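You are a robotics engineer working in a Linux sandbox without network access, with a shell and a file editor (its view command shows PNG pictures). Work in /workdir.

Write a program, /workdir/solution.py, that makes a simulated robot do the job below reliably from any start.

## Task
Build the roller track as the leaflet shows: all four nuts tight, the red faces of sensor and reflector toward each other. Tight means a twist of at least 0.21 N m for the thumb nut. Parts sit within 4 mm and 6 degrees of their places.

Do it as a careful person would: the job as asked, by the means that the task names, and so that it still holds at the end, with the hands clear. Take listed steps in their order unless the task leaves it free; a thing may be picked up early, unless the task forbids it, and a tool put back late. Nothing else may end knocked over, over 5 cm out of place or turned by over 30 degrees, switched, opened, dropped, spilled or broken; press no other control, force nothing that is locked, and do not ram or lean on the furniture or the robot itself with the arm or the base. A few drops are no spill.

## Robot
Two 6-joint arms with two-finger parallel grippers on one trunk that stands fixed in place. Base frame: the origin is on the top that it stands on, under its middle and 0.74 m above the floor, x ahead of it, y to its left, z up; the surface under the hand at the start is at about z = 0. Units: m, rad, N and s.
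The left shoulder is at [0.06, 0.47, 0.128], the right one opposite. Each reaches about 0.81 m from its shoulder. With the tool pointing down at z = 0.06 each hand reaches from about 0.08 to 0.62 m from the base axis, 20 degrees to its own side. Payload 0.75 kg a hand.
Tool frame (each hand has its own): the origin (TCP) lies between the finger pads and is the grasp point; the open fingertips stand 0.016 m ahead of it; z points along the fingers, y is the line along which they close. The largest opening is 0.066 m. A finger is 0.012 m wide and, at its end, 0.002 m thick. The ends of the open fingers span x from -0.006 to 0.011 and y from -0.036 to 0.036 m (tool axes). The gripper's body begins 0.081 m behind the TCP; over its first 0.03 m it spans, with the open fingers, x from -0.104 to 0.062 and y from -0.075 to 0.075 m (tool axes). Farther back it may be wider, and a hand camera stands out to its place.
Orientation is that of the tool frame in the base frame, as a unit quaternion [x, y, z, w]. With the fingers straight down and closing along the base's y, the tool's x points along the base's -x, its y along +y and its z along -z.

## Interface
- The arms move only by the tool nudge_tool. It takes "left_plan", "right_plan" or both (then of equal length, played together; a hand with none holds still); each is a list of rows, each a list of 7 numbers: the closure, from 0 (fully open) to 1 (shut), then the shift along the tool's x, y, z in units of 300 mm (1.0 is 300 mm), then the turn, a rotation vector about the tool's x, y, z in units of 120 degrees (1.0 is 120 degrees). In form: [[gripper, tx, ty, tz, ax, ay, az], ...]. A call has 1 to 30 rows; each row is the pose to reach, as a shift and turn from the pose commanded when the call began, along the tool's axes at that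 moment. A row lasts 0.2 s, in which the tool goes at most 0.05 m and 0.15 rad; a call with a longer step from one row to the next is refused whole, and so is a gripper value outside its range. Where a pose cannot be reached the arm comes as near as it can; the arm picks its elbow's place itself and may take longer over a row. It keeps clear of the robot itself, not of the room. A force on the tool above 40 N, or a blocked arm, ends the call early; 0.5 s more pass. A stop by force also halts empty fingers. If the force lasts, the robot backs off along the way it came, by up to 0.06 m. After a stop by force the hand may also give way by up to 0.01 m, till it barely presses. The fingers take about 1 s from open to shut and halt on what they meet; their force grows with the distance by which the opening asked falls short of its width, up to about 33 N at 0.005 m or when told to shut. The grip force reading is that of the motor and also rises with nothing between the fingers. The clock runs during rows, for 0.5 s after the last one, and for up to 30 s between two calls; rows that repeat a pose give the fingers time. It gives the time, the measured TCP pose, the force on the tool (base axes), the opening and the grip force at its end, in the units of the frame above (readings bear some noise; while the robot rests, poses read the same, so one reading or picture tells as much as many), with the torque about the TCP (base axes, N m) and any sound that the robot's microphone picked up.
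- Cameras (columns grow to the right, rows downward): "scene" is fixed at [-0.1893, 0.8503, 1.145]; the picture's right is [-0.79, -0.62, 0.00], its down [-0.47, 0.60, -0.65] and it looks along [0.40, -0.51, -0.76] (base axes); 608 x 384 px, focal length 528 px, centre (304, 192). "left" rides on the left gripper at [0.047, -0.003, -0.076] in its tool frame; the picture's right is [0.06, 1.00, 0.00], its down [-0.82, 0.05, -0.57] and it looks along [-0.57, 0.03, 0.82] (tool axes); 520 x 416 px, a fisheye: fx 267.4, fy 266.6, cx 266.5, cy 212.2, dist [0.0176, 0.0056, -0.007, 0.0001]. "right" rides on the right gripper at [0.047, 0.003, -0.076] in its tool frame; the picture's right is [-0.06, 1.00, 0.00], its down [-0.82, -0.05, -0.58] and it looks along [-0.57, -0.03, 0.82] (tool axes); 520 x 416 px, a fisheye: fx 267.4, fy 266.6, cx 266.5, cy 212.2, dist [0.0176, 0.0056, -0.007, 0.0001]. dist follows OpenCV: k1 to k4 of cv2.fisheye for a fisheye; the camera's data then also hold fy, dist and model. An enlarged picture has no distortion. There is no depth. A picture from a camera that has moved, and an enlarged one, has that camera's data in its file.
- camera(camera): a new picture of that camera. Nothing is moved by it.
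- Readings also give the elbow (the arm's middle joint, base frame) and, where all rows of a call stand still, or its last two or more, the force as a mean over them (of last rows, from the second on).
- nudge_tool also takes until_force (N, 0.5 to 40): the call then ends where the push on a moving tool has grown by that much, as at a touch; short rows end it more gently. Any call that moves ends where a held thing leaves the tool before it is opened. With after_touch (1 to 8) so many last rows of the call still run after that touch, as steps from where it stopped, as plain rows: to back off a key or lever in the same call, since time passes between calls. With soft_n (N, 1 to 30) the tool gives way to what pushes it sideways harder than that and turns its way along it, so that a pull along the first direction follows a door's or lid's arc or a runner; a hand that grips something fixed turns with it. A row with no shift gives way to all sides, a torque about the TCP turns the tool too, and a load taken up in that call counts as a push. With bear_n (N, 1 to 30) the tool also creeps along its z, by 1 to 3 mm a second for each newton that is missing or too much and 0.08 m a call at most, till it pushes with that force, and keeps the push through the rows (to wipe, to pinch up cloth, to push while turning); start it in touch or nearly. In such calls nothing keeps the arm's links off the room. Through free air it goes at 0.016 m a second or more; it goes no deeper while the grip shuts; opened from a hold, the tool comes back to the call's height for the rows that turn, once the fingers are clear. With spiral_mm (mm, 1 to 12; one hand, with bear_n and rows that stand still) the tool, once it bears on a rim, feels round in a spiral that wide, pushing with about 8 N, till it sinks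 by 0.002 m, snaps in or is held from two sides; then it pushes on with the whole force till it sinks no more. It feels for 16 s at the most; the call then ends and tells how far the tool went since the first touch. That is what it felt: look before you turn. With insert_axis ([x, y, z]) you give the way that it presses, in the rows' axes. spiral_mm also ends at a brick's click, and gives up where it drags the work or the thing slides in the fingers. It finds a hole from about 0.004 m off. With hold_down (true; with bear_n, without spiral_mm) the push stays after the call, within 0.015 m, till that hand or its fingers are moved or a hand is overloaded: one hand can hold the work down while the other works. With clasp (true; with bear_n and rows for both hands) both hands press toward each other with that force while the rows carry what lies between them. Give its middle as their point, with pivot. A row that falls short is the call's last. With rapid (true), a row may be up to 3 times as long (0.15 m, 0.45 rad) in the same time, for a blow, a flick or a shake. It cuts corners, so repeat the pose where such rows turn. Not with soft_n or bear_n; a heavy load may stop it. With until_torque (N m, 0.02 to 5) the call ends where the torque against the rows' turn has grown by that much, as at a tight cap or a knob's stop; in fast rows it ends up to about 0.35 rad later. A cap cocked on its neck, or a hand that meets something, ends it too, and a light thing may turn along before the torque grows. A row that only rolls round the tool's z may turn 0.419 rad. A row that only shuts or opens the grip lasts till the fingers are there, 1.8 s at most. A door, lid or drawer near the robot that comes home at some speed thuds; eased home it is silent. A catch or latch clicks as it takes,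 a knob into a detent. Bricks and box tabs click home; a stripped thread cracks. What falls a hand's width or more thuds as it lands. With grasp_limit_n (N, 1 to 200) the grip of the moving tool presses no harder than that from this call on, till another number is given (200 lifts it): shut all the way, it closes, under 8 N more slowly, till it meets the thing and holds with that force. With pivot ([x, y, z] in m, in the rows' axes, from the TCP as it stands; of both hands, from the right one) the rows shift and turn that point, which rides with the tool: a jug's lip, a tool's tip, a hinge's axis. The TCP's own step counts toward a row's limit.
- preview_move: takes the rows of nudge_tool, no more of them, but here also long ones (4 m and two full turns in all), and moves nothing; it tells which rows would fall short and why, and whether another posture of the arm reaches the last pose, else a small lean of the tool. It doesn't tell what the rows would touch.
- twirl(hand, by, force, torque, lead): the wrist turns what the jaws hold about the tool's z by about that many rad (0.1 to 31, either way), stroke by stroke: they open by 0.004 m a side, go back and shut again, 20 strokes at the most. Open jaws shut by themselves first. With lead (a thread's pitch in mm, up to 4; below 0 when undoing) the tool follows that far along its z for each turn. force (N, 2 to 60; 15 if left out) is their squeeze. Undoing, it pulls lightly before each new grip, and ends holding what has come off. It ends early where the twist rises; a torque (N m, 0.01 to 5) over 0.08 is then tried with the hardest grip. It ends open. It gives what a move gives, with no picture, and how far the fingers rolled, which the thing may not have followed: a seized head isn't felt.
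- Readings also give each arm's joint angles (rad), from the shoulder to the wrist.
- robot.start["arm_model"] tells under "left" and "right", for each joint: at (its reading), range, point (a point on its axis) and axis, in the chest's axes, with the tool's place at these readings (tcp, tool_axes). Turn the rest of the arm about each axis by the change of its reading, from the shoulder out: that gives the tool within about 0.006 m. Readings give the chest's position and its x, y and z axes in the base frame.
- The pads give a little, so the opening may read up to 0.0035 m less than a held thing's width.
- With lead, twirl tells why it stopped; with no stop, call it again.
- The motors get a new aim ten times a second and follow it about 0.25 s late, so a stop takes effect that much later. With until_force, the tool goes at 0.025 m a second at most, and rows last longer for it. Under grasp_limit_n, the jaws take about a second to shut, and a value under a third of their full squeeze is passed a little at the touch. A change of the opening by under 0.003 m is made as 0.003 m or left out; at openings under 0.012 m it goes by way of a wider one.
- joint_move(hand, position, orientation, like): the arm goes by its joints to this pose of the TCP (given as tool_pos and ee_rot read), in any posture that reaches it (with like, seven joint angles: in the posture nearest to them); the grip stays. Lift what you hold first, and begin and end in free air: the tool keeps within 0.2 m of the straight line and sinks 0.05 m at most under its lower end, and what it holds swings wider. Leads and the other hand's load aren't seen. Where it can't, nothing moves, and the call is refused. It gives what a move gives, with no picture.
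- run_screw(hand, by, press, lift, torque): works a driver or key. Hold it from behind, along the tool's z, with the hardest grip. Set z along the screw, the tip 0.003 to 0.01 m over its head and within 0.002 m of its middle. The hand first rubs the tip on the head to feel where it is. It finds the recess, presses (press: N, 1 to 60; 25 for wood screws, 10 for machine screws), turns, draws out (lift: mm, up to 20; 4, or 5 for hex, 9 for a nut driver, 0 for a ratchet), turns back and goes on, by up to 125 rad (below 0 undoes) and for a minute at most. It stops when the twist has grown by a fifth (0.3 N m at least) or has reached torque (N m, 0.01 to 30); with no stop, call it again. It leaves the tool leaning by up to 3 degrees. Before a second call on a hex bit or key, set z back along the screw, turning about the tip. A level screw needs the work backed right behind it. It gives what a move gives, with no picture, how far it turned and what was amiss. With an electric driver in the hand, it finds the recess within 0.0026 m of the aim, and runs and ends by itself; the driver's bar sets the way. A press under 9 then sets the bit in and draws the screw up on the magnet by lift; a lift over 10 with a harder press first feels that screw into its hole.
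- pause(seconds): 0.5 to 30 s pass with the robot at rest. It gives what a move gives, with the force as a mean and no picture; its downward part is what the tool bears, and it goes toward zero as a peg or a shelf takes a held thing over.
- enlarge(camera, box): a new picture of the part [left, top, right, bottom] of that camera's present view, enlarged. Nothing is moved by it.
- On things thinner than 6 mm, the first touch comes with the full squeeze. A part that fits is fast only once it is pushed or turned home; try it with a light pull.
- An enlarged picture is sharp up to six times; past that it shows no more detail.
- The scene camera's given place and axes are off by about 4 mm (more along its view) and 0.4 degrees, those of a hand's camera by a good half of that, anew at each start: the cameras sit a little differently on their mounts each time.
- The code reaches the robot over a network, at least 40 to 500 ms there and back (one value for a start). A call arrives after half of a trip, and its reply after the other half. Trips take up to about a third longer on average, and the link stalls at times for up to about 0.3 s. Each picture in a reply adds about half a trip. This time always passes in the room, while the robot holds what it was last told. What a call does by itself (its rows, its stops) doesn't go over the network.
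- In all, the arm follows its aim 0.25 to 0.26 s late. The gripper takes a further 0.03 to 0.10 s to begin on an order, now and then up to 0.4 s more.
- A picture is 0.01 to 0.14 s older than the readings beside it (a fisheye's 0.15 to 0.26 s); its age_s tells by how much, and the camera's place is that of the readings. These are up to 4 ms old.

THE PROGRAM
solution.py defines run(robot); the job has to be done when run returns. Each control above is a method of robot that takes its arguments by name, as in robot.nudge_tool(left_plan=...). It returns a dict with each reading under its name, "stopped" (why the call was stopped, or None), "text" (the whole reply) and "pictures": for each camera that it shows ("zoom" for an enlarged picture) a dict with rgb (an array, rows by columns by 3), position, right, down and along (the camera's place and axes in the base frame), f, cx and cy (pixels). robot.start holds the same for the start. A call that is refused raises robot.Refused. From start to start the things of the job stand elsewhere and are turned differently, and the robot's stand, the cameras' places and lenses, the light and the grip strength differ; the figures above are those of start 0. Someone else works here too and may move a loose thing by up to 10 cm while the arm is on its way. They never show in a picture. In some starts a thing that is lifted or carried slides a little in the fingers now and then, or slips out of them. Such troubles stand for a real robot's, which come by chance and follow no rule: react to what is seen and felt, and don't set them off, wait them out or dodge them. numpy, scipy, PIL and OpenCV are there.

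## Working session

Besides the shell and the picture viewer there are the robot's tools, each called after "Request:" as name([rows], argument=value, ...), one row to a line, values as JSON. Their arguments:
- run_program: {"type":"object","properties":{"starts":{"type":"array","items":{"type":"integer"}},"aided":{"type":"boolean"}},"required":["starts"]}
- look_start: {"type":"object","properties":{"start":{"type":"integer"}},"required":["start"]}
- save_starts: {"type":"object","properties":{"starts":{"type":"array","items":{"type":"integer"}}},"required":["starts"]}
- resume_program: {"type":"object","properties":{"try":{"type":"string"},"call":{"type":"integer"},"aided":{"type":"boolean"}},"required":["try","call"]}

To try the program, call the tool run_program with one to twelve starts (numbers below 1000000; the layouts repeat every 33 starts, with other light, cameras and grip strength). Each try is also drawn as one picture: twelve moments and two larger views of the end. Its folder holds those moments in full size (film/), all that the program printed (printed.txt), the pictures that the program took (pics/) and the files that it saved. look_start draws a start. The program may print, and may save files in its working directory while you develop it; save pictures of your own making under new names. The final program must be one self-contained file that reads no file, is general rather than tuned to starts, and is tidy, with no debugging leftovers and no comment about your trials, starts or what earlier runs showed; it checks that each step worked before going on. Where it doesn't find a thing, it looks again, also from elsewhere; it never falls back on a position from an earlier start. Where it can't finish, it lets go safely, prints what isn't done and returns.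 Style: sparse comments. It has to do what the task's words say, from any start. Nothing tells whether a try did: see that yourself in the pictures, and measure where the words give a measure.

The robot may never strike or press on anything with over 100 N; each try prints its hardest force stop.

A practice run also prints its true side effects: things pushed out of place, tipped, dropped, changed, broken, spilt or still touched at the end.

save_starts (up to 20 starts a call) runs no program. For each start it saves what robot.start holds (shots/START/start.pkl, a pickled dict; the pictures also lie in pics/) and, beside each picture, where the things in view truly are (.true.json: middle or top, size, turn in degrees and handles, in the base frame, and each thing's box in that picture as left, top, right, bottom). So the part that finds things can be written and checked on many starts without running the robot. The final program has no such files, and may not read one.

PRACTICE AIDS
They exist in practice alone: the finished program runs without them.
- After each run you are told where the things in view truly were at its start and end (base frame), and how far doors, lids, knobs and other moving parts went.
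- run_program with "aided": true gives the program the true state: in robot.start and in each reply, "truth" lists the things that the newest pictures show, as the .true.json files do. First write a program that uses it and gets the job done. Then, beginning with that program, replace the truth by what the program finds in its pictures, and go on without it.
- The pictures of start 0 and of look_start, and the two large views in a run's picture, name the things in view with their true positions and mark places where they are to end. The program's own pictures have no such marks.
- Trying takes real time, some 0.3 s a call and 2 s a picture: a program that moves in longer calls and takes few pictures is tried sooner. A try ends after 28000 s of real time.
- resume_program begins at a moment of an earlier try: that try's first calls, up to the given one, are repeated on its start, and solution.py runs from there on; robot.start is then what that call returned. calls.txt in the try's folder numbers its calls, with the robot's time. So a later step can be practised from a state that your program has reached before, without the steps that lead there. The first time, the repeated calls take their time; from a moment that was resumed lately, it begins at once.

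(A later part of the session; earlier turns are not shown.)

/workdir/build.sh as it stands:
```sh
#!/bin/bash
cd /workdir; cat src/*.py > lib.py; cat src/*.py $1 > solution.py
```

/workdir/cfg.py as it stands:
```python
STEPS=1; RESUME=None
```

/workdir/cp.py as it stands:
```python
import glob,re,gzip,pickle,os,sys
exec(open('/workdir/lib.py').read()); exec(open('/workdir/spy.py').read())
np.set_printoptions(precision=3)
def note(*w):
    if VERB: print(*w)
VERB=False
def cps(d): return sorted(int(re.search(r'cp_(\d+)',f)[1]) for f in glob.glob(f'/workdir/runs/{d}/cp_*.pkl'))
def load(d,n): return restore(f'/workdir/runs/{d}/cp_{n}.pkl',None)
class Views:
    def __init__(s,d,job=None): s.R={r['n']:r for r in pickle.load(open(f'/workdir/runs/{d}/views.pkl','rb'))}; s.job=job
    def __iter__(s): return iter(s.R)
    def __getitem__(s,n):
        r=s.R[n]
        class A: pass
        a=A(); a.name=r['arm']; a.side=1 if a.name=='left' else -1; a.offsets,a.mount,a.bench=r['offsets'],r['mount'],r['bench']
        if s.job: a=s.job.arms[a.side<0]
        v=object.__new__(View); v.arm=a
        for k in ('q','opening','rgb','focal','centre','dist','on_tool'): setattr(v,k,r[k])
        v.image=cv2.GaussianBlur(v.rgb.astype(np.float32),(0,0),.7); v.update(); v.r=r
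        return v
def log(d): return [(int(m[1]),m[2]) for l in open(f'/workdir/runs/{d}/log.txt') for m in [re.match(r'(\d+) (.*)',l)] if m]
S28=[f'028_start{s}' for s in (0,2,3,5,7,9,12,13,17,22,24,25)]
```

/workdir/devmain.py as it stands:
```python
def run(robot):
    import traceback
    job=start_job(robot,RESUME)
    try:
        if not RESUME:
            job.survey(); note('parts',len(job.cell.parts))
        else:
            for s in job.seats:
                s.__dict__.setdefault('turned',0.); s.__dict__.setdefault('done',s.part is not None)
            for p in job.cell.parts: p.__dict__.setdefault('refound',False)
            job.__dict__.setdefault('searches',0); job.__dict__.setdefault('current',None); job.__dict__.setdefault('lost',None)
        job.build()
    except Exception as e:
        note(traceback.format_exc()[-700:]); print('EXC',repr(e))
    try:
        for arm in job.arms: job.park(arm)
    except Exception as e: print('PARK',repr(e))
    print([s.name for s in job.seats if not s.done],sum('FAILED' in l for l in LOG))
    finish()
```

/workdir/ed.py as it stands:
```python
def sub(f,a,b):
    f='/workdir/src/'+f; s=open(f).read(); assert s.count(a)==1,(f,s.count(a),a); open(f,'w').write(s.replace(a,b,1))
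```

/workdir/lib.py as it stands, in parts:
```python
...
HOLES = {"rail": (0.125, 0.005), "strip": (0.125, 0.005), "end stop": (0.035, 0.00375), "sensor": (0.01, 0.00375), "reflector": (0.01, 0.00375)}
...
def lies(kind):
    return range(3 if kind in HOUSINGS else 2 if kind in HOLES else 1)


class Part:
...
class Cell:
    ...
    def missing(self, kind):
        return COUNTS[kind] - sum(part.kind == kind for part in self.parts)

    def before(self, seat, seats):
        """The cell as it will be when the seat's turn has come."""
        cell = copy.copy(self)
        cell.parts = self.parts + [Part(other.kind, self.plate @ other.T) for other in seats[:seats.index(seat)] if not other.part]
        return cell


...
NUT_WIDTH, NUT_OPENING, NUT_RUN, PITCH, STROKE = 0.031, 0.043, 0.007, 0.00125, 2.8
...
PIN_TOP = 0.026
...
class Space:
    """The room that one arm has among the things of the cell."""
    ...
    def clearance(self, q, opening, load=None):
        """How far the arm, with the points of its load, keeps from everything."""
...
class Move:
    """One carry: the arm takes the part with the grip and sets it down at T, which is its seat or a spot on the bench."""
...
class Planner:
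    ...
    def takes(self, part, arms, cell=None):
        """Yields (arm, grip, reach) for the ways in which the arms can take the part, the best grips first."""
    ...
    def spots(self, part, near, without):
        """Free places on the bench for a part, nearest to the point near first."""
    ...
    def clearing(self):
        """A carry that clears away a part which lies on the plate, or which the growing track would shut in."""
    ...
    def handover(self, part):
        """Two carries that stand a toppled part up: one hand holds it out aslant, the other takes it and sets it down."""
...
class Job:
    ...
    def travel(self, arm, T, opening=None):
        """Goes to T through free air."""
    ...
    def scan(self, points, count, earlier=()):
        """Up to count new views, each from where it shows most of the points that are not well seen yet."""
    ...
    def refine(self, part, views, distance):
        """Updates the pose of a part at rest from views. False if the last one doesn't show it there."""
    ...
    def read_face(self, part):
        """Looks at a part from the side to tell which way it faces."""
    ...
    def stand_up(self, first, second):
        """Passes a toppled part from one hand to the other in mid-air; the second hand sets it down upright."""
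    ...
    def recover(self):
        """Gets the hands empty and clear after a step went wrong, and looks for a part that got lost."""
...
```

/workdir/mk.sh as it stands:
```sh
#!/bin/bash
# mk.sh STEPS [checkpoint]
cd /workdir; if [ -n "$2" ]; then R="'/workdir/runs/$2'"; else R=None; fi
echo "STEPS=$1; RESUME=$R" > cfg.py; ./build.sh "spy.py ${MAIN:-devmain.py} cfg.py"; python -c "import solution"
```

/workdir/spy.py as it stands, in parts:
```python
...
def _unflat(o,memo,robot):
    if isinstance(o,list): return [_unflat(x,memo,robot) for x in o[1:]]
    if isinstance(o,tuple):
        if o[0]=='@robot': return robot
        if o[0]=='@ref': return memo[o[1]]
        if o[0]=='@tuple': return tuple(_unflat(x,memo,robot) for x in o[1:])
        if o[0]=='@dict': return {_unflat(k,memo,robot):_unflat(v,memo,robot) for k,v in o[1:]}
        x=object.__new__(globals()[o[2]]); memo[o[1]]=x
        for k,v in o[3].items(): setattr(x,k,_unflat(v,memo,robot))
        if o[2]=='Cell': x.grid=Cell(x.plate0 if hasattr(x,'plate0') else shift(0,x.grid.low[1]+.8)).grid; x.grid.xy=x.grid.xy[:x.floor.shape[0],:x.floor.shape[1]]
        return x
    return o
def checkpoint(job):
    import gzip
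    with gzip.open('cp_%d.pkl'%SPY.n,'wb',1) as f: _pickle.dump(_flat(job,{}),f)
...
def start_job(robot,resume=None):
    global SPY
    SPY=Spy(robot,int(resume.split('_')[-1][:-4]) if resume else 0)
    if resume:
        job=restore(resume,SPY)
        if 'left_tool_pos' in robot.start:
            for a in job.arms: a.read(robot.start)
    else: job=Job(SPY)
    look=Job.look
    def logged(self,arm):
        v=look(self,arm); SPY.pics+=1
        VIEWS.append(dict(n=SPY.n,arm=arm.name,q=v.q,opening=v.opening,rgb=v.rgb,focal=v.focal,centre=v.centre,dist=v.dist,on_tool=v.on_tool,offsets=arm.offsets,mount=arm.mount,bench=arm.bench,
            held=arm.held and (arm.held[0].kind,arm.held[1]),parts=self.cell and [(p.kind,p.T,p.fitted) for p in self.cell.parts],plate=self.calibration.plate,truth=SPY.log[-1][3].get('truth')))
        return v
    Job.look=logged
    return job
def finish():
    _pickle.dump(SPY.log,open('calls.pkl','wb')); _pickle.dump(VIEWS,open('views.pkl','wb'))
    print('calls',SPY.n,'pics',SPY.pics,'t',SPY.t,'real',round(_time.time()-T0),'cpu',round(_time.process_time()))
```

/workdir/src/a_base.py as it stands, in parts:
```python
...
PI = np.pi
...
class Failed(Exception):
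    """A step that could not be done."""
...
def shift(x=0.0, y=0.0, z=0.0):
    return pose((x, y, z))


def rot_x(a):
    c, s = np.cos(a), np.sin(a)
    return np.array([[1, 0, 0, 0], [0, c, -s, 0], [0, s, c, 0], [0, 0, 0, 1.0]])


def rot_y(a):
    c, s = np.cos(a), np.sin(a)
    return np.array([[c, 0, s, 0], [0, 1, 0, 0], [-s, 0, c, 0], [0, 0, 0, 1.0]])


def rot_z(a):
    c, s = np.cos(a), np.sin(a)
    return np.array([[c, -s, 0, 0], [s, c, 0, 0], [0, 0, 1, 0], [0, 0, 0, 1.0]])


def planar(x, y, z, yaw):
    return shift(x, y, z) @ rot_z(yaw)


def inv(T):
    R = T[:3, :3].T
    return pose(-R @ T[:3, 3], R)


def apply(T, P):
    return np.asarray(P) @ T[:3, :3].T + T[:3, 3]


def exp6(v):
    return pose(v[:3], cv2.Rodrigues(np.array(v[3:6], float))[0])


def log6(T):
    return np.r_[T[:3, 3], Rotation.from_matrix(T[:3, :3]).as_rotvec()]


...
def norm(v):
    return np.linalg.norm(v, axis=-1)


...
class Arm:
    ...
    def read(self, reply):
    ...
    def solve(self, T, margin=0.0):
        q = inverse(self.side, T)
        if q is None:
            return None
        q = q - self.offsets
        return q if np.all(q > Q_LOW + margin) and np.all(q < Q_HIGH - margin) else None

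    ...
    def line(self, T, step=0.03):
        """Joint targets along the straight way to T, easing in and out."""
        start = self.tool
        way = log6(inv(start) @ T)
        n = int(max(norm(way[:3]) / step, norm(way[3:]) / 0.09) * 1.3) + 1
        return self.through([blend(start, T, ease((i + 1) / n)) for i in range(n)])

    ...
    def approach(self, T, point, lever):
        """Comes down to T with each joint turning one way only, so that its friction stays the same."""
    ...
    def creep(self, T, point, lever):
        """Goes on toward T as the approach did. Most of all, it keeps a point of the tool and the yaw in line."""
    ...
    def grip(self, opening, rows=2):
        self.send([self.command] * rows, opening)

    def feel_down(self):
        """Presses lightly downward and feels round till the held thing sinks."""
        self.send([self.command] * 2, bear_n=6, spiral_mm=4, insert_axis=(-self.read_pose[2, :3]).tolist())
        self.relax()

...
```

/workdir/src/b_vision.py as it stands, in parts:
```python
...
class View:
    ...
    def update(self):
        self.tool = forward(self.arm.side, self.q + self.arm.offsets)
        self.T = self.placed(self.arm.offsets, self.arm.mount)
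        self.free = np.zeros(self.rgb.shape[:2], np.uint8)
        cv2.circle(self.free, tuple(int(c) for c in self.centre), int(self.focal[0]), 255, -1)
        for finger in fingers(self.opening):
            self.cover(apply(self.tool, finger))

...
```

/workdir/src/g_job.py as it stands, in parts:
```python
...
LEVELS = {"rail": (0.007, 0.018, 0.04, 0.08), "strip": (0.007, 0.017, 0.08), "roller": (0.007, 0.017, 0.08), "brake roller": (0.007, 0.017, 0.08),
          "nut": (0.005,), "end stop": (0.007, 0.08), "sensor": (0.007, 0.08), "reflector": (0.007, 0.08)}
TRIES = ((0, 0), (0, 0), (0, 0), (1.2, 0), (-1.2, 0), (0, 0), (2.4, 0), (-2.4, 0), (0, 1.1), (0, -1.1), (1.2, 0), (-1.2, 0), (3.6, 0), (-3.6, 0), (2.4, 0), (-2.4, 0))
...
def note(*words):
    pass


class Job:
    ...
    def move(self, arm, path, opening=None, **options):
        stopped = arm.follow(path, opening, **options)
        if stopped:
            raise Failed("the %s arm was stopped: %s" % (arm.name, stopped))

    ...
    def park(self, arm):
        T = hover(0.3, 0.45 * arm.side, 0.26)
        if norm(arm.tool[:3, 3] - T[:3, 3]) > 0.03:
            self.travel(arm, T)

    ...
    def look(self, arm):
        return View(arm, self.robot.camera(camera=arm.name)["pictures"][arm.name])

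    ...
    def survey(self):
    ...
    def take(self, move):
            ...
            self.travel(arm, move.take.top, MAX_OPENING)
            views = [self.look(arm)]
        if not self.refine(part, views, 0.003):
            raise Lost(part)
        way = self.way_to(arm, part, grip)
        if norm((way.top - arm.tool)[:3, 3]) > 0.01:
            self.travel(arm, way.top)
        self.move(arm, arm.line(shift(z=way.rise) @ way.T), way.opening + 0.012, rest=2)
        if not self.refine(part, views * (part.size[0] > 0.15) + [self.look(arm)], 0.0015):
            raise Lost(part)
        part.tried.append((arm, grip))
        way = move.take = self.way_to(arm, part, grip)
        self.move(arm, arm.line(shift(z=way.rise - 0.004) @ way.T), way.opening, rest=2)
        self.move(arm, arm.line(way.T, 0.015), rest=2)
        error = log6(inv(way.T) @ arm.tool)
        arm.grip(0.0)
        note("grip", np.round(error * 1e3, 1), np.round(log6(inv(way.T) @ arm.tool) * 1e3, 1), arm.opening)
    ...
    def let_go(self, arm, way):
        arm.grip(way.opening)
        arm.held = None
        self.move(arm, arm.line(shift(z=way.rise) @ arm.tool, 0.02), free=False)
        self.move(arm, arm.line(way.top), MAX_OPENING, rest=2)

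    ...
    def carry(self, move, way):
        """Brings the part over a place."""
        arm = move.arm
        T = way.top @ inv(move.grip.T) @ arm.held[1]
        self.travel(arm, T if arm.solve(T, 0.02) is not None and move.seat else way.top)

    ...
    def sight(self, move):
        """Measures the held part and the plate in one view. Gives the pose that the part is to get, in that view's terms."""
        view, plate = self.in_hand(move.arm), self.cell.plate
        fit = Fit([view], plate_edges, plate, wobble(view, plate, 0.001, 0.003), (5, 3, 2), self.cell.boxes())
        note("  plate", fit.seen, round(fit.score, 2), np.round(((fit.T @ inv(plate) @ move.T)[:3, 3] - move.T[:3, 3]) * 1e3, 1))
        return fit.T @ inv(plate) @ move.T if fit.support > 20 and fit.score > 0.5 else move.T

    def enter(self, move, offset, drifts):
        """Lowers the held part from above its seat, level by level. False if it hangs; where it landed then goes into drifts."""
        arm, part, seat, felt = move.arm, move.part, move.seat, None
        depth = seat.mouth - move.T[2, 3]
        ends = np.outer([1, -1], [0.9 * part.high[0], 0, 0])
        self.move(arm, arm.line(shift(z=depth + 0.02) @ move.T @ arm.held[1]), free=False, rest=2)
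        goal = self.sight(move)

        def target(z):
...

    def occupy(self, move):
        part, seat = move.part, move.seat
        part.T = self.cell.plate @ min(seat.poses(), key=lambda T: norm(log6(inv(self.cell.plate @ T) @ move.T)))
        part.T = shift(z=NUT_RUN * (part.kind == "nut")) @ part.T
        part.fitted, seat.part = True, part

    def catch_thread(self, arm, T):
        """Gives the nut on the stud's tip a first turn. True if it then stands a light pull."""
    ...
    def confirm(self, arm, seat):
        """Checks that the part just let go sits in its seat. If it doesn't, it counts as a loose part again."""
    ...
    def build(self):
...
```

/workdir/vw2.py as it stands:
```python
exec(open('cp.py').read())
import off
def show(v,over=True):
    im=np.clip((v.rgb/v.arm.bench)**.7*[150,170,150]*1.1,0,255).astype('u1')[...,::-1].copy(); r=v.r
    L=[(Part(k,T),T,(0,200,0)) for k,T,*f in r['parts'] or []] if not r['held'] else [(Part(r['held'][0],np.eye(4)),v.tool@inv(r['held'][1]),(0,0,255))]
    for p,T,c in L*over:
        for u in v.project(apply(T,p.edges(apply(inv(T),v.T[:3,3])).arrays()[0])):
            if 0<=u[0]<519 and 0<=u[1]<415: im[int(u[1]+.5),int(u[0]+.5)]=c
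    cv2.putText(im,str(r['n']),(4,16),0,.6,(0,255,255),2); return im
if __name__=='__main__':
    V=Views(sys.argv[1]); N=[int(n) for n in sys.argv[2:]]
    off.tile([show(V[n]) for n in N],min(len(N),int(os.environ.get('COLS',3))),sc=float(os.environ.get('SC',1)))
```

```bash
cd /workdir && python - <<'E'
s=open('/workdir/src/g_job.py').read()
a=s.index('    def enter('); b=s.index('    def occupy')
s=s[:a]+'''    def enter(self, move, offset, drifts, feel):
        """Lowers the held part from above its seat, level by level. False if it hangs; where it landed then goes into drifts."""
        arm, part = move.arm, move.part
        depth = move.seat.mouth - move.T[2, 3]
        ends = np.outer([1, -1], [0.9 * part.high[0], 0, 0])
        self.move(arm, arm.line(shift(z=depth + 0.02) @ move.T @ arm.held[1]), free=False, rest=2)
        goal = self.sight(move)

        def target(z):
            return shift(z=z) @ goal @ offset @ arm.held[1], inv(arm.held[1])[:3, 3], max(0.03, part.high[0])
        arm.approach(*target(depth + 0.003))
        note("  above", np.round(apply(inv(shift(z=depth) @ goal) @ arm.tool @ inv(arm.held[1]), ends) - ends, 4).ravel() * 1e3)
        for level in LEVELS[part.kind]:
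            z = max(depth - level, -0.001)
            for push in range(3):
                if arm.creep(*target(z)):
                    return False
                if feel:
                    arm.feel_down()
                goal = self.sight(move)
                height = apply(inv(goal) @ part.T, ends)[:, 2].max()
                note("  level", level, np.round(apply(inv(shift(z=z) @ goal) @ part.T, ends) - ends, 4).ravel() * 1e3, arm.force, "felt" * feel)
                drift = log6(inv(goal @ offset) @ part.T) * [1, 1, 0, 0, 0, 1]
                if feel:
                    return height < 0.006
                if part.kind == "nut" and self.catch_thread(arm, shift(z=NUT_RUN) @ goal):
                    return True
                if part.kind != "nut" and height < max(z, 0) + (0.0035 if z > 0 else 0.002 * (push + 1)):
                    break
                if part.kind == "nut" or height > depth - 0.0025:
                    drifts.append(drift)
                    return False
                if push == 2 or height > z + 0.008:
                    return False
        return True

    def insert(self, move):
        arm, seat = move.arm, move.seat
        self.carry(move, move.put)
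        drifts = [np.zeros(6)]
        for i, (x, y) in enumerate(TRIES):
            if self.enter(move, shift(x / 1000, y / 1000) @ exp6(-np.mean(drifts, axis=0)), drifts, seat.mouth == PIN_TOP and i % 3 > 0):
                break
        else:
            raise Failed("the %s doesn't go into its place" % seat.name)
        self.occupy(move)
        self.let_go(arm, move.put)
        self.confirm(arm, seat)

'''+s[b:]
open('/workdir/src/g_job.py','w').write(s)
s=open('spy.py').read()
s=s.replace('''        if o[2]=='Cell':''','''        if o[2]=='Part':
            for k,v in dict(lie=0,upright=np.eye(4),tried=[],refound=False).items(): x.__dict__.setdefault(k,v)
        if o[2]=='Job':
            for k,v in dict(ghosts=[],rng=np.random.default_rng(0)).items(): x.__dict__.setdefault(k,v)
            for a in x.arms:
                if getattr(a,'open_view',None): a.open_view.rgb=np.zeros((416,520,3),'u1'); a.open_view.update()
        if o[2]=='Cell':''')
s=s.replace('''            for a in job.arms: a.read(robot.start)
''','''            for a in job.arms: a.read(robot.start)
        for a in job.arms:
            if not getattr(a,'open_view',None):
                a.open_view=job.look(a); a.open_view.opening=.066; a.open_view.update()
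''').replace("(p.kind,p.T,p.fitted) for p","(p.kind,p.T,p.fitted,p.lie) for p").replace("(arm.held[0].kind,arm.held[1])","(arm.held[0].kind,arm.held[1],arm.held[0].lie)")
open('spy.py','w').write(s)
open('devmain.py','w').write('''def run(robot):
    import traceback
    job=start_job(robot,RESUME)
    try:
        if not RESUME:
            job.survey(); note('parts',len(job.cell.parts))
        job.seats=job.seats[:STEPS] if STEPS>1 else job.seats
        job.build()
    except Exception as e:
        note(traceback.format_exc()[-700:]); print('EXC',repr(e))
    try:
        for arm in job.arms: job.park(arm)
    except Exception as e: print('PARK',repr(e))
    print([s.name for s in job.seats if not s.done],sum('FAILED' in l for l in LOG))
    finish()
''')
s=open('vw2.py').read()
s=s.replace("(Part(k,T),T,(0,200,0)) for k,T,*f in","(Part(k,T,*f[1:]),T,(0,200,0)) for k,T,*f in").replace("Part(r['held'][0],np.eye(4))","Part(r['held'][0],np.eye(4),*r['held'][2:])")
open('vw2.py','w').write(s)
E
./mk.sh 1; cat > t74.py <<'E'
exec(open('cp.py').read())
import time
j=load('028_start3',55); P=Planner(j.cell,j.arms,j.seats); t=time.time()
for p in j.cell.parts:
    if p.kind=='nut':
        seats=[s for s in j.seats if s.kind=='nut']
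        a=next(P.takes(p,j.arms),None); b=next(P.takes(p,j.arms,j.cell.before(seats[-1],j.seats)),None)
        print(p.middle,apply(inv(j.cell.plate),p.middle),[x and round(x[1].cost+x[2].cost,1) for x in(a,b)])
print(inv(j.cell.plate)@j.cell.leaflet)
m=P.clearing(); print(m and (m.part.kind,m.part.middle,m.T[:3,3],m.cost),time.time()-t)
# handovers
j=load('028_start7',55); P=Planner(j.cell,j.arms,j.seats)
for kind in HOLES:
    for lie in lies(kind)[1:]:
        for xy,yaw in (((.2,.15),.3),((.25,-.2),2.),((.55,.3),4.)):
            old=j.cell.parts; p=Part(kind,planar(*xy,0,yaw),lie); j.cell.parts=[q for q in old if norm(q.middle-p.middle)>.25]+[p]
            t=time.time(); m=P.handover(p); j.cell.parts=old
            print(kind,lie,xy,m and (m[0].arm.name,round(m[0].grip.cost,1),m[0].grip.T[:3,3],m[0].T[:3,3],round(m[1].grip.cost,1),m[1].grip.T[:3,3],m[1].T[:2,3]),round(time.time()-t,1))
E
timeout 550 python t74.py
```

```text
[ 0.48  -0.025  0.009] [-0.026  0.127  0.009] [np.float64(2.7), None]
[ 0.482 -0.329  0.01 ] [0.278 0.128 0.01 ] [np.float64(0.0), np.float64(0.0)]
[ 0.541 -0.332  0.01 ] [0.282 0.187 0.01 ] [np.float64(0.4), np.float64(0.4)]
[ 0.481 -0.188  0.01 ] [0.137 0.128 0.01 ] [np.float64(0.0), np.float64(2.4)]
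[[ 0.002 -1.     0.     0.035]
 [ 1.     0.002  0.     0.18 ]
 [ 0.     0.     1.     0.   ]
 [ 0.     0.     0.     1.   ]]
('nut', array([ 0.48 , -0.025,  0.009]), array([ 0.156, -0.002,  0.   ]), np.float64(3.7659033147486642)) 7.616384983062744
rail 1 (0.2, 0.15) ('left', np.float64(1.2), array([-0.022,  0.   ,  0.021]), array([0.27, 0.  , 0.21]), np.float64(1.4), array([0.032, 0.   , 0.026]), array([ 0.177, -0.   ])) 0.7
rail 1 (0.25, -0.2) None 4.8
rail 1 (0.55, 0.3) ('left', np.float64(1.2), array([0.03 , 0.   , 0.021]), array([0.27, 0.  , 0.21]), np.float64(1.1), array([-0.03 ,  0.   ,  0.027]), array([ 0.072, -0.105])) 0.3
strip 1 (0.2, 0.15) ('left', np.float64(1.2), array([-0.022,  0.   ,  0.021]), array([0.27, 0.  , 0.21]), np.float64(1.1), array([0.03, 0.  , 0.02]), array([ 0.177, -0.   ])) 0.5
strip 1 (0.25, -0.2) None 5.3
strip 1 (0.55, 0.3) ('left', np.float64(1.2), array([0.03 , 0.   , 0.021]), array([0.27, 0.  , 0.21]), np.float64(1.0), array([-0.028,  0.   ,  0.021]), array([ 0.072, -0.105])) 0.5
end stop 1 (0.2, 0.15) ('left', np.float64(1.2), array([-0.022,  0.   ,  0.021]), array([0.27, 0.  , 0.21]), np.float64(1.6), array([0.03 , 0.   , 0.043]), array([ 0.177, -0.   ])) 0.8
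end stop 1 (0.25, -0.2) None 4.1
end stop 1 (0.55, 0.3) ('left', np.float64(1.2), array([0.03 , 0.   , 0.021]), array([0.27, 0.  , 0.21]), np.float64(1.1), array([-0.028,  0.   ,  0.044]), array([ 0.156, -0.042])) 0.3
sensor 1 (0.2, 0.15) ('left', np.float64(0.7), array([0.   , 0.016, 0.021]), array([0.27, 0.  , 0.21]), np.float64(1.4), array([0.004, 0.   , 0.078]), array([ 0.177, -0.   ])) 0.3
sensor 1 (0.25, -0.2) None 1.6
sensor 1 (0.55, 0.3) ('left', np.float64(0.7), array([-0.   , -0.016,  0.021]), array([0.27, 0.  , 0.21]), np.float64(0.0), array([0.004, 0.   , 0.056]), array([ 0.156, -0.021])) 0.6
sensor 2 (0.2, 0.15) ('left', np.float64(0.7), array([-0.   , -0.024,  0.021]), array([0.27, 0.  , 0.21]), np.float64(0.0), array([0.004, 0.   , 0.056]), array([ 0.177, -0.   ])) 1.8
sensor 2 (0.25, -0.2) None 1.6
sensor 2 (0.55, 0.3) ('left', np.float64(0.7), array([-0.   , -0.016,  0.021]), array([0.27, 0.  , 0.21]), np.float64(0.7), array([0.004, 0.   , 0.068]), array([ 0.156, -0.021])) 0.4
reflector 1 (0.2, 0.15) ('left', np.float64(0.7), array([0.   , 0.016, 0.021]), array([0.27, 0.  , 0.21]), np.float64(1.4), array([0.004, 0.   , 0.078]), array([ 0.177, -0.   ])) 0.3
reflector 1 (0.25, -0.2) None 1.0
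reflector 1 (0.55, 0.3) ('left', np.float64(0.7), array([-0.   , -0.016,  0.021]), array([0.27, 0.  , 0.21]), np.float64(0.0), array([0.004, 0.   , 0.056]), array([ 0.156, -0.021])) 0.3
reflector 2 (0.2, 0.15) ('left', np.float64(0.7), array([-0.   , -0.024,  0.021]), array([0.27, 0.  , 0.21]), np.float64(0.0), array([0.004, 0.   , 0.056]), array([ 0.177, -0.   ])) 1.9
reflector 2 (0.25, -0.2) None 2.2
reflector 2 (0.55, 0.3) ('left', np.float64(0.7), array([-0.   , -0.016,  0.021]), array([0.27, 0.  , 0.21]), np.float64(0.7), array([0.004, 0.   , 0.068]), array([ 0.156, -0.021])) 0.6
```

```bash
cd /workdir
cat > exp10.py <<'E'
def topple(job,part,axis,sign):
    P=Planner(job.cell,job.arms,job.seats)
    for arm,grip,take in itertools.islice(P.takes(part,job.arms),10):
        if abs(grip.T[1,1])<.9: continue
        sp=Space(job.cell,arm,without=part)
        big=Part(part.kind,np.eye(4)); big.low=big.low-[0.01,.05,0]; big.high=big.high+[0.01,.05,0]
        for spot in P.spots(big,np.array([.2,.2*arm.side]),part)[:150]:
            for a in (0,PI):
                T=spot@rot_z(a)@shift(z=.022)@(rot_x(sign*(1.0 if part.kind=='strip' else .7)) if axis=='x' else rot_y(sign*.7))
                qs=[arm.solve(shift(z=z)@T@grip.T,.1) for z in (0,.04,.09)]
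                if all(q is not None and sp.clearance(q,.06)>.008 for q in qs):
                    job.take(Move(arm,part,grip,take,T,None,0)); job.travel(arm,shift(z=.09)@T@grip.T)
                    job.move(arm,arm.line(T@grip.T),rest=2); arm.grip(.06,8); arm.held=None; part.T=spot
                    job.move(arm,arm.line(shift(z=.09)@T@grip.T),free=False); return
    raise Failed('no topple')
def run(robot):
    import traceback
    job=start_job(robot,RESUME); job.survey()
    for kind,axis,sign in (('sensor','x',1),('end stop','x',1),('strip','x',1),('reflector','y',1),('rail','x',1),('sensor','y',-1),('reflector','x',-1)):
        try:
            if job.cell.missing(kind): continue
            part=min((p for p in job.cell.parts if p.kind==kind),key=lambda p:norm(p.middle-[.2,0,0]))
            if part.lie: continue
            note('#### topple',kind,axis); topple(job,part,axis,sign); job.lost=part; checkpoint(job); job.recover()
            part=job.cell.parts[-1]; part.faced=part.faced or job.read_face(part); checkpoint(job)
            if part.lie:
                moves=Planner(job.cell,job.arms,job.seats).handover(part); job.stand_up(*moves)
                part=moves[1].part; note('stands',job.refine(part,job.scan(apply(part.T,part.points),1),.003))
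        except Exception as e:
            note(traceback.format_exc()[-500:]); print(kind,repr(e))
            try: job.lost=getattr(e,'part',None); job.recover()
            except Exception as e: note(traceback.format_exc()[-500:]); break
    finish()
E
MAIN=exp10.py ./mk.sh 1
```

```text
(no output)
```

Request:
run_program(starts=[6,7])

```text
start 6: the program ran to its end; ended at 191 s after 90 calls; force stops 0; side effects: none; picture: runs/030_start6/film.png
truly, at the start (base frame, m): slotted rail middle [0.354, 0.154, 0.02], turned 0.0 degrees; guide strip middle [0.402, 0.242, 0.008], turned 1.0 degrees; slotted rail middle [0.444, 0.203, 0.02], turned -179.0 degrees; guide strip middle [0.372, 0.287, 0.008], turned -1.0 degrees; plain roller middle [0.3, -0.452, 0.024], turned -93.0 degrees; plain roller middle [0.232, -0.615, 0.014], turned 82.0 degrees; plain roller middle [0.595, -0.376, 0.014], turned -87.0 degrees; brake roller middle [0.305, -0.356, 0.024], turned -93.0 degrees; plain roller middle [0.302, -0.404, 0.024], turned -93.0 degrees; light sensor middle [0.497, 0.369, 0.038], turned -102.0 degrees; reflector middle [0.403, 0.379, 0.038], turned -139.0 degrees; end stop middle [0.316, 0.357, 0.031], turned 71.0 degrees; thumb nut middle [0.607, -0.469, 0.009], turned -127.0 degrees; thumb nut middle [0.477, -0.222, 0.009], turned -97.0 degrees; thumb nut middle [0.507, -0.441, 0.009], turned -5.0 degrees; roller cradle middle [0.302, -0.404, 0.014], turned -93.0 degrees
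truly, at the end (base frame, m): slotted rail middle [0.354, 0.154, 0.02], turned 0.0 degrees; guide strip middle [0.402, 0.242, 0.008], turned 1.0 degrees; slotted rail middle [0.444, 0.203, 0.02], turned -179.0 degrees; guide strip middle [0.372, 0.287, 0.008], turned -1.0 degrees; plain roller middle [0.3, -0.452, 0.024], turned -93.0 degrees; plain roller middle [0.232, -0.615, 0.014], turned 82.0 degrees; plain roller middle [0.595, -0.376, 0.014], turned -87.0 degrees; brake roller middle [0.305, -0.356, 0.024], turned -93.0 degrees; plain roller middle [0.302, -0.404, 0.024], turned -93.0 degrees; light sensor middle [0.497, 0.369, 0.038], turned -102.0 degrees; reflector middle [0.403, 0.379, 0.038], turned -139.0 degrees; end stop middle [0.316, 0.357, 0.031], turned 71.0 degrees; thumb nut middle [0.607, -0.469, 0.009], turned -127.0 degrees; thumb nut middle [0.477, -0.222, 0.009], turned -97.0 degrees; thumb nut middle [0.529, -0.507, 0.009], turned 78.0 degrees; thumb nut middle [0.507, -0.441, 0.009], turned -5.0 degrees
sensor TypeError("can't multiply sequence by non-int of type 'numpy.bool'")
end stop TypeError("can't multiply sequence by non-int of type 'numpy.bool'")
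strip Failed('no topple')
reflector TypeError("can't multiply sequence by non-int of type 'numpy.bool'")
rail TypeError("can't multiply sequence by non-int of type 'numpy.bool'")
sensor TypeError("can't multiply sequence by non-int of type 'numpy.bool'")
reflector TypeError("can't multiply sequence by non-int of type 'numpy.bool'")
calls 90 pics 34 t 191.0 real 182 cpu 45

start 7: the program ran to its end; ended at 196 s after 86 calls; force stops 0; side effects: none; picture: runs/030_start7/film.png
truly, at the start (base frame, m): slotted rail middle [0.346, 0.017, 0.02], turned -3.0 degrees; guide strip middle [0.377, 0.144, 0.008], turned 5.0 degrees; slotted rail middle [0.273, 0.087, 0.02], turned 3.0 degrees; guide strip middle [0.352, 0.227, 0.008], turned 4.0 degrees; plain roller middle [0.327, -0.555, 0.024], turned -93.0 degrees; plain roller middle [0.617, -0.621, 0.014], turned 16.0 degrees; plain roller middle [0.288, -0.183, 0.026], turned -133.0 degrees; brake roller middle [0.332, -0.459, 0.024], turned -93.0 degrees; plain roller middle [0.329, -0.507, 0.024], turned -93.0 degrees; light sensor middle [0.476, -0.124, 0.038], turned 141.0 degrees; reflector middle [0.637, 0.087, 0.038], turned -22.0 degrees; end stop middle [0.122, 0.261, 0.031], turned -17.0 degrees; thumb nut middle [0.486, -0.632, 0.009], turned -41.0 degrees; thumb nut middle [0.131, -0.295, 0.009], turned -83.0 degrees; thumb nut middle [0.508, -0.701, 0.009], turned -5.0 degrees; thumb nut middle [0.473, -0.526, 0.009], turned -80.0 degrees
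truly, at the end (base frame, m): slotted rail middle [0.346, 0.017, 0.02], turned -3.0 degrees; guide strip middle [0.377, 0.144, 0.008], turned 5.0 degrees; slotted rail middle [0.273, 0.087, 0.02], turned 3.0 degrees; guide strip middle [0.352, 0.227, 0.008], turned 4.0 degrees; plain roller middle [0.327, -0.555, 0.024], turned -93.0 degrees; plain roller middle [0.617, -0.621, 0.014], turned 16.0 degrees; plain roller middle [0.288, -0.183, 0.026], turned -133.0 degrees; brake roller middle [0.332, -0.459, 0.024], turned -93.0 degrees; plain roller middle [0.329, -0.507, 0.024], turned -93.0 degrees; light sensor middle [0.476, -0.124, 0.038], turned 141.0 degrees; reflector middle [0.637, 0.087, 0.038], turned -22.0 degrees; end stop middle [0.122, 0.261, 0.031], turned -17.0 degrees; thumb nut middle [0.486, -0.632, 0.009], turned -41.0 degrees; thumb nut middle [0.131, -0.295, 0.009], turned -83.0 degrees; thumb nut middle [0.508, -0.701, 0.009], turned -5.0 degrees; thumb nut middle [0.473, -0.526, 0.009], turned -80.0 degrees
sensor TypeError("can't multiply sequence by non-int of type 'numpy.bool'")
end stop TypeError("can't multiply sequence by non-int of type 'numpy.bool'")
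strip Failed('no topple')
reflector TypeError("can't multiply sequence by non-int of type 'numpy.bool'")
rail TypeError("can't multiply sequence by non-int of type 'numpy.bool'")
sensor TypeError("can't multiply sequence by non-int of type 'numpy.bool'")
reflector TypeError("can't multiply sequence by non-int of type 'numpy.bool'")
calls 86 pics 32 t 195.7 real 174 cpu 43
```

```bash
cd /workdir && python - <<'E'
from ed import sub
sub('g_job.py','''        if not self.refine(part, views * (part.size[0] > 0.15) + [self.look(arm)], 0.0015):''','''        if not self.refine(part, (views if part.size[0] > 0.15 else []) + [self.look(arm)], 0.0015):''')
E
sed -i 's/@shift(z=.022)@/@shift(z=.045 if part.kind=="strip" else .022)@/' exp10.py; MAIN=exp10.py ./mk.sh 1; grep -E "candidates (roller|nut|refl)" runs/030_start*/log.txt | cut -c10-170; grep found runs/030_start*/log.txt | awk '{print $3,$NF}' | tr '\n' ';'
```

```text
start6/log.txt:55   candidates reflector 0:0.78(0.399,0.379)
start6/log.txt:55   candidates nut 0:0.94(0.508,-0.439) 0:0.93(0.477,-0.220) 0:0.92(0.530,-0.505) 0:0.89(0.608,-0.467)
start6/log.txt:55   candidates roller 0:0.77(0.304,-0.404) 0:0.76(0.301,-0.451) 0:0.70(0.234,-0.613) 0:0.49(0.234,-0.604) 0:0.47(0.594,-0.374) 0:0.40(0.250,0.701
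start6/log.txt:59   candidates roller 0:0.71(0.595,-0.373) 0:0.45(0.595,-0.379) 0:0.13(0.538,-0.328) 0:0.13(0.490,-0.402)
start7/log.txt:55   candidates reflector 0:0.58(0.637,0.083)
start7/log.txt:55   candidates nut 0:0.96(0.471,-0.527) 0:0.95(0.483,-0.633) 0:0.93(0.505,-0.703) 0:0.90(0.130,-0.295)
start7/log.txt:55   candidates roller 0:0.76(0.324,-0.555) 0:0.76(0.327,-0.507) 0:0.69(0.287,-0.183) 0:0.57(0.615,-0.623) 0:0.40(0.612,-0.624) 0:0.31(0.626,0.634
strip 0.9;strip 0.89;rail 0.81;rail 0.7;brake 0.84;end 0.91;sensor 0.79;reflector 0.78;nut 0.94;nut 0.93;nut 0.92;nut 0.89;roller 0.77;roller 0.76;roller 0.7;roller 0.71;strip 0.86;strip 0.84;rail 0.74;rail 0.69;brake 0.83;end 0.84;sensor 0.72;reflector 0.58;nut 0.96;nut 0.95;nut 0.93;nut 0.9;roller 0.76;roller 0.76;roller 0.69;roller 0.57;
```

Request:
run_program(starts=[6,7])

```text
start 6: the program ran to its end; ended at 1007 s after 432 calls; force stops 0; side effects: none; picture: runs/031_start6/film.png
truly, at the start (base frame, m): slotted rail middle [0.354, 0.154, 0.02], turned 0.0 degrees; guide strip middle [0.402, 0.242, 0.008], turned 1.0 degrees; slotted rail middle [0.444, 0.203, 0.02], turned -179.0 degrees; guide strip middle [0.372, 0.287, 0.008], turned -1.0 degrees; plain roller middle [0.3, -0.452, 0.024], turned -93.0 degrees; plain roller middle [0.232, -0.615, 0.014], turned 82.0 degrees; plain roller middle [0.595, -0.376, 0.014], turned -87.0 degrees; brake roller middle [0.305, -0.356, 0.024], turned -93.0 degrees; plain roller middle [0.302, -0.404, 0.024], turned -93.0 degrees; light sensor middle [0.497, 0.369, 0.038], turned -102.0 degrees; reflector middle [0.403, 0.379, 0.038], turned -139.0 degrees; end stop middle [0.316, 0.357, 0.031], turned 71.0 degrees; thumb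 nut middle [0.607, -0.469, 0.009], turned -127.0 degrees; thumb nut middle [0.477, -0.222, 0.009], turned -97.0 degrees; thumb nut middle [0.507, -0.441, 0.009], turned -5.0 degrees; roller cradle middle [0.302, -0.404, 0.014], turned -93.0 degrees
truly, at the end (base frame, m): slotted rail middle [0.354, 0.373, 0.02], turned -2.0 degrees; guide strip middle [0.112, -0.003, 0.008], turned 90.0 degrees; slotted rail middle [0.444, 0.203, 0.02], turned -179.0 degrees; guide strip middle [0.372, 0.286, 0.008], turned 0.0 degrees; plain roller middle [0.3, -0.452, 0.024], turned -93.0 degrees; plain roller middle [0.232, -0.615, 0.014], turned 82.0 degrees; plain roller middle [0.595, -0.376, 0.014], turned -87.0 degrees; brake roller middle [0.305, -0.356, 0.024], turned -93.0 degrees; plain roller middle [0.302, -0.404, 0.024], turned -93.0 degrees; light sensor middle [0.178, -0.001, 0.038], turned -90.0 degrees; reflector middle [0.176, -0.086, 0.038], turned 90.0 degrees; end stop middle [0.167, 0.23, 0.031], turned 30.0 degrees; thumb nut middle [0.607, -0.469, 0.009], turned -127.0 degrees; thumb nut middle [0.477, -0.222, 0.009], turned -97.0 degrees; thumb nut middle [0.529, -0.507, 0.009], turned 78.0 degrees; thumb nut middle [0.507, -0.441, 0.009], turned -5.0 degrees
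reflector Lost('the reflector is not where it should be')
calls 432 pics 152 t 1006.6 real 1101 cpu 233

start 7: the program ran to its end; ended at 840 s after 372 calls; force stops 0; side effects: none; picture: runs/031_start7/film.png
truly, at the start (base frame, m): slotted rail middle [0.346, 0.017, 0.02], turned -3.0 degrees; guide strip middle [0.377, 0.144, 0.008], turned 5.0 degrees; slotted rail middle [0.273, 0.087, 0.02], turned 3.0 degrees; guide strip middle [0.352, 0.227, 0.008], turned 4.0 degrees; plain roller middle [0.327, -0.555, 0.024], turned -93.0 degrees; plain roller middle [0.617, -0.621, 0.014], turned 16.0 degrees; plain roller middle [0.288, -0.183, 0.026], turned -133.0 degrees; brake roller middle [0.332, -0.459, 0.024], turned -93.0 degrees; plain roller middle [0.329, -0.507, 0.024], turned -93.0 degrees; light sensor middle [0.476, -0.124, 0.038], turned 141.0 degrees; reflector middle [0.637, 0.087, 0.038], turned -22.0 degrees; end stop middle [0.122, 0.261, 0.031], turned -17.0 degrees; thumb nut middle [0.486, -0.632, 0.009], turned -41.0 degrees; thumb nut middle [0.131, -0.295, 0.009], turned -83.0 degrees; thumb nut middle [0.508, -0.701, 0.009], turned -5.0 degrees; thumb nut middle [0.473, -0.526, 0.009], turned -80.0 degrees
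truly, at the end (base frame, m): slotted rail middle [0.346, 0.017, 0.02], turned -3.0 degrees; guide strip middle [0.613, 0.291, 0.008], turned -91.0 degrees; slotted rail middle [0.273, 0.087, 0.02], turned 4.0 degrees; guide strip middle [0.354, 0.227, 0.008], turned 4.0 degrees; plain roller middle [0.327, -0.555, 0.024], turned -93.0 degrees; plain roller middle [0.617, -0.621, 0.014], turned 16.0 degrees; plain roller middle [0.288, -0.183, 0.026], turned -133.0 degrees; brake roller middle [0.332, -0.459, 0.024], turned -93.0 degrees; plain roller middle [0.329, -0.507, 0.024], turned -93.0 degrees; light sensor middle [0.183, 0.211, 0.026], turned -176.0 degrees; reflector middle [0.156, -0.018, 0.038], turned 120.0 degrees; end stop middle [0.113, -0.102, 0.031], turned 90.0 degrees; thumb nut middle [0.486, -0.632, 0.009], turned -41.0 degrees; thumb nut middle [0.131, -0.295, 0.009], turned -83.0 degrees; thumb nut middle [0.508, -0.701, 0.009], turned -5.0 degrees; thumb nut middle [0.473, -0.526, 0.009], turned -80.0 degrees
rail Failed('the left arm was stopped: stopped in row 25 (left hand): the arm was blocked; the commanded pose is now the measured one')
calls 372 pics 122 t 840.0 real 866 cpu 110
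```

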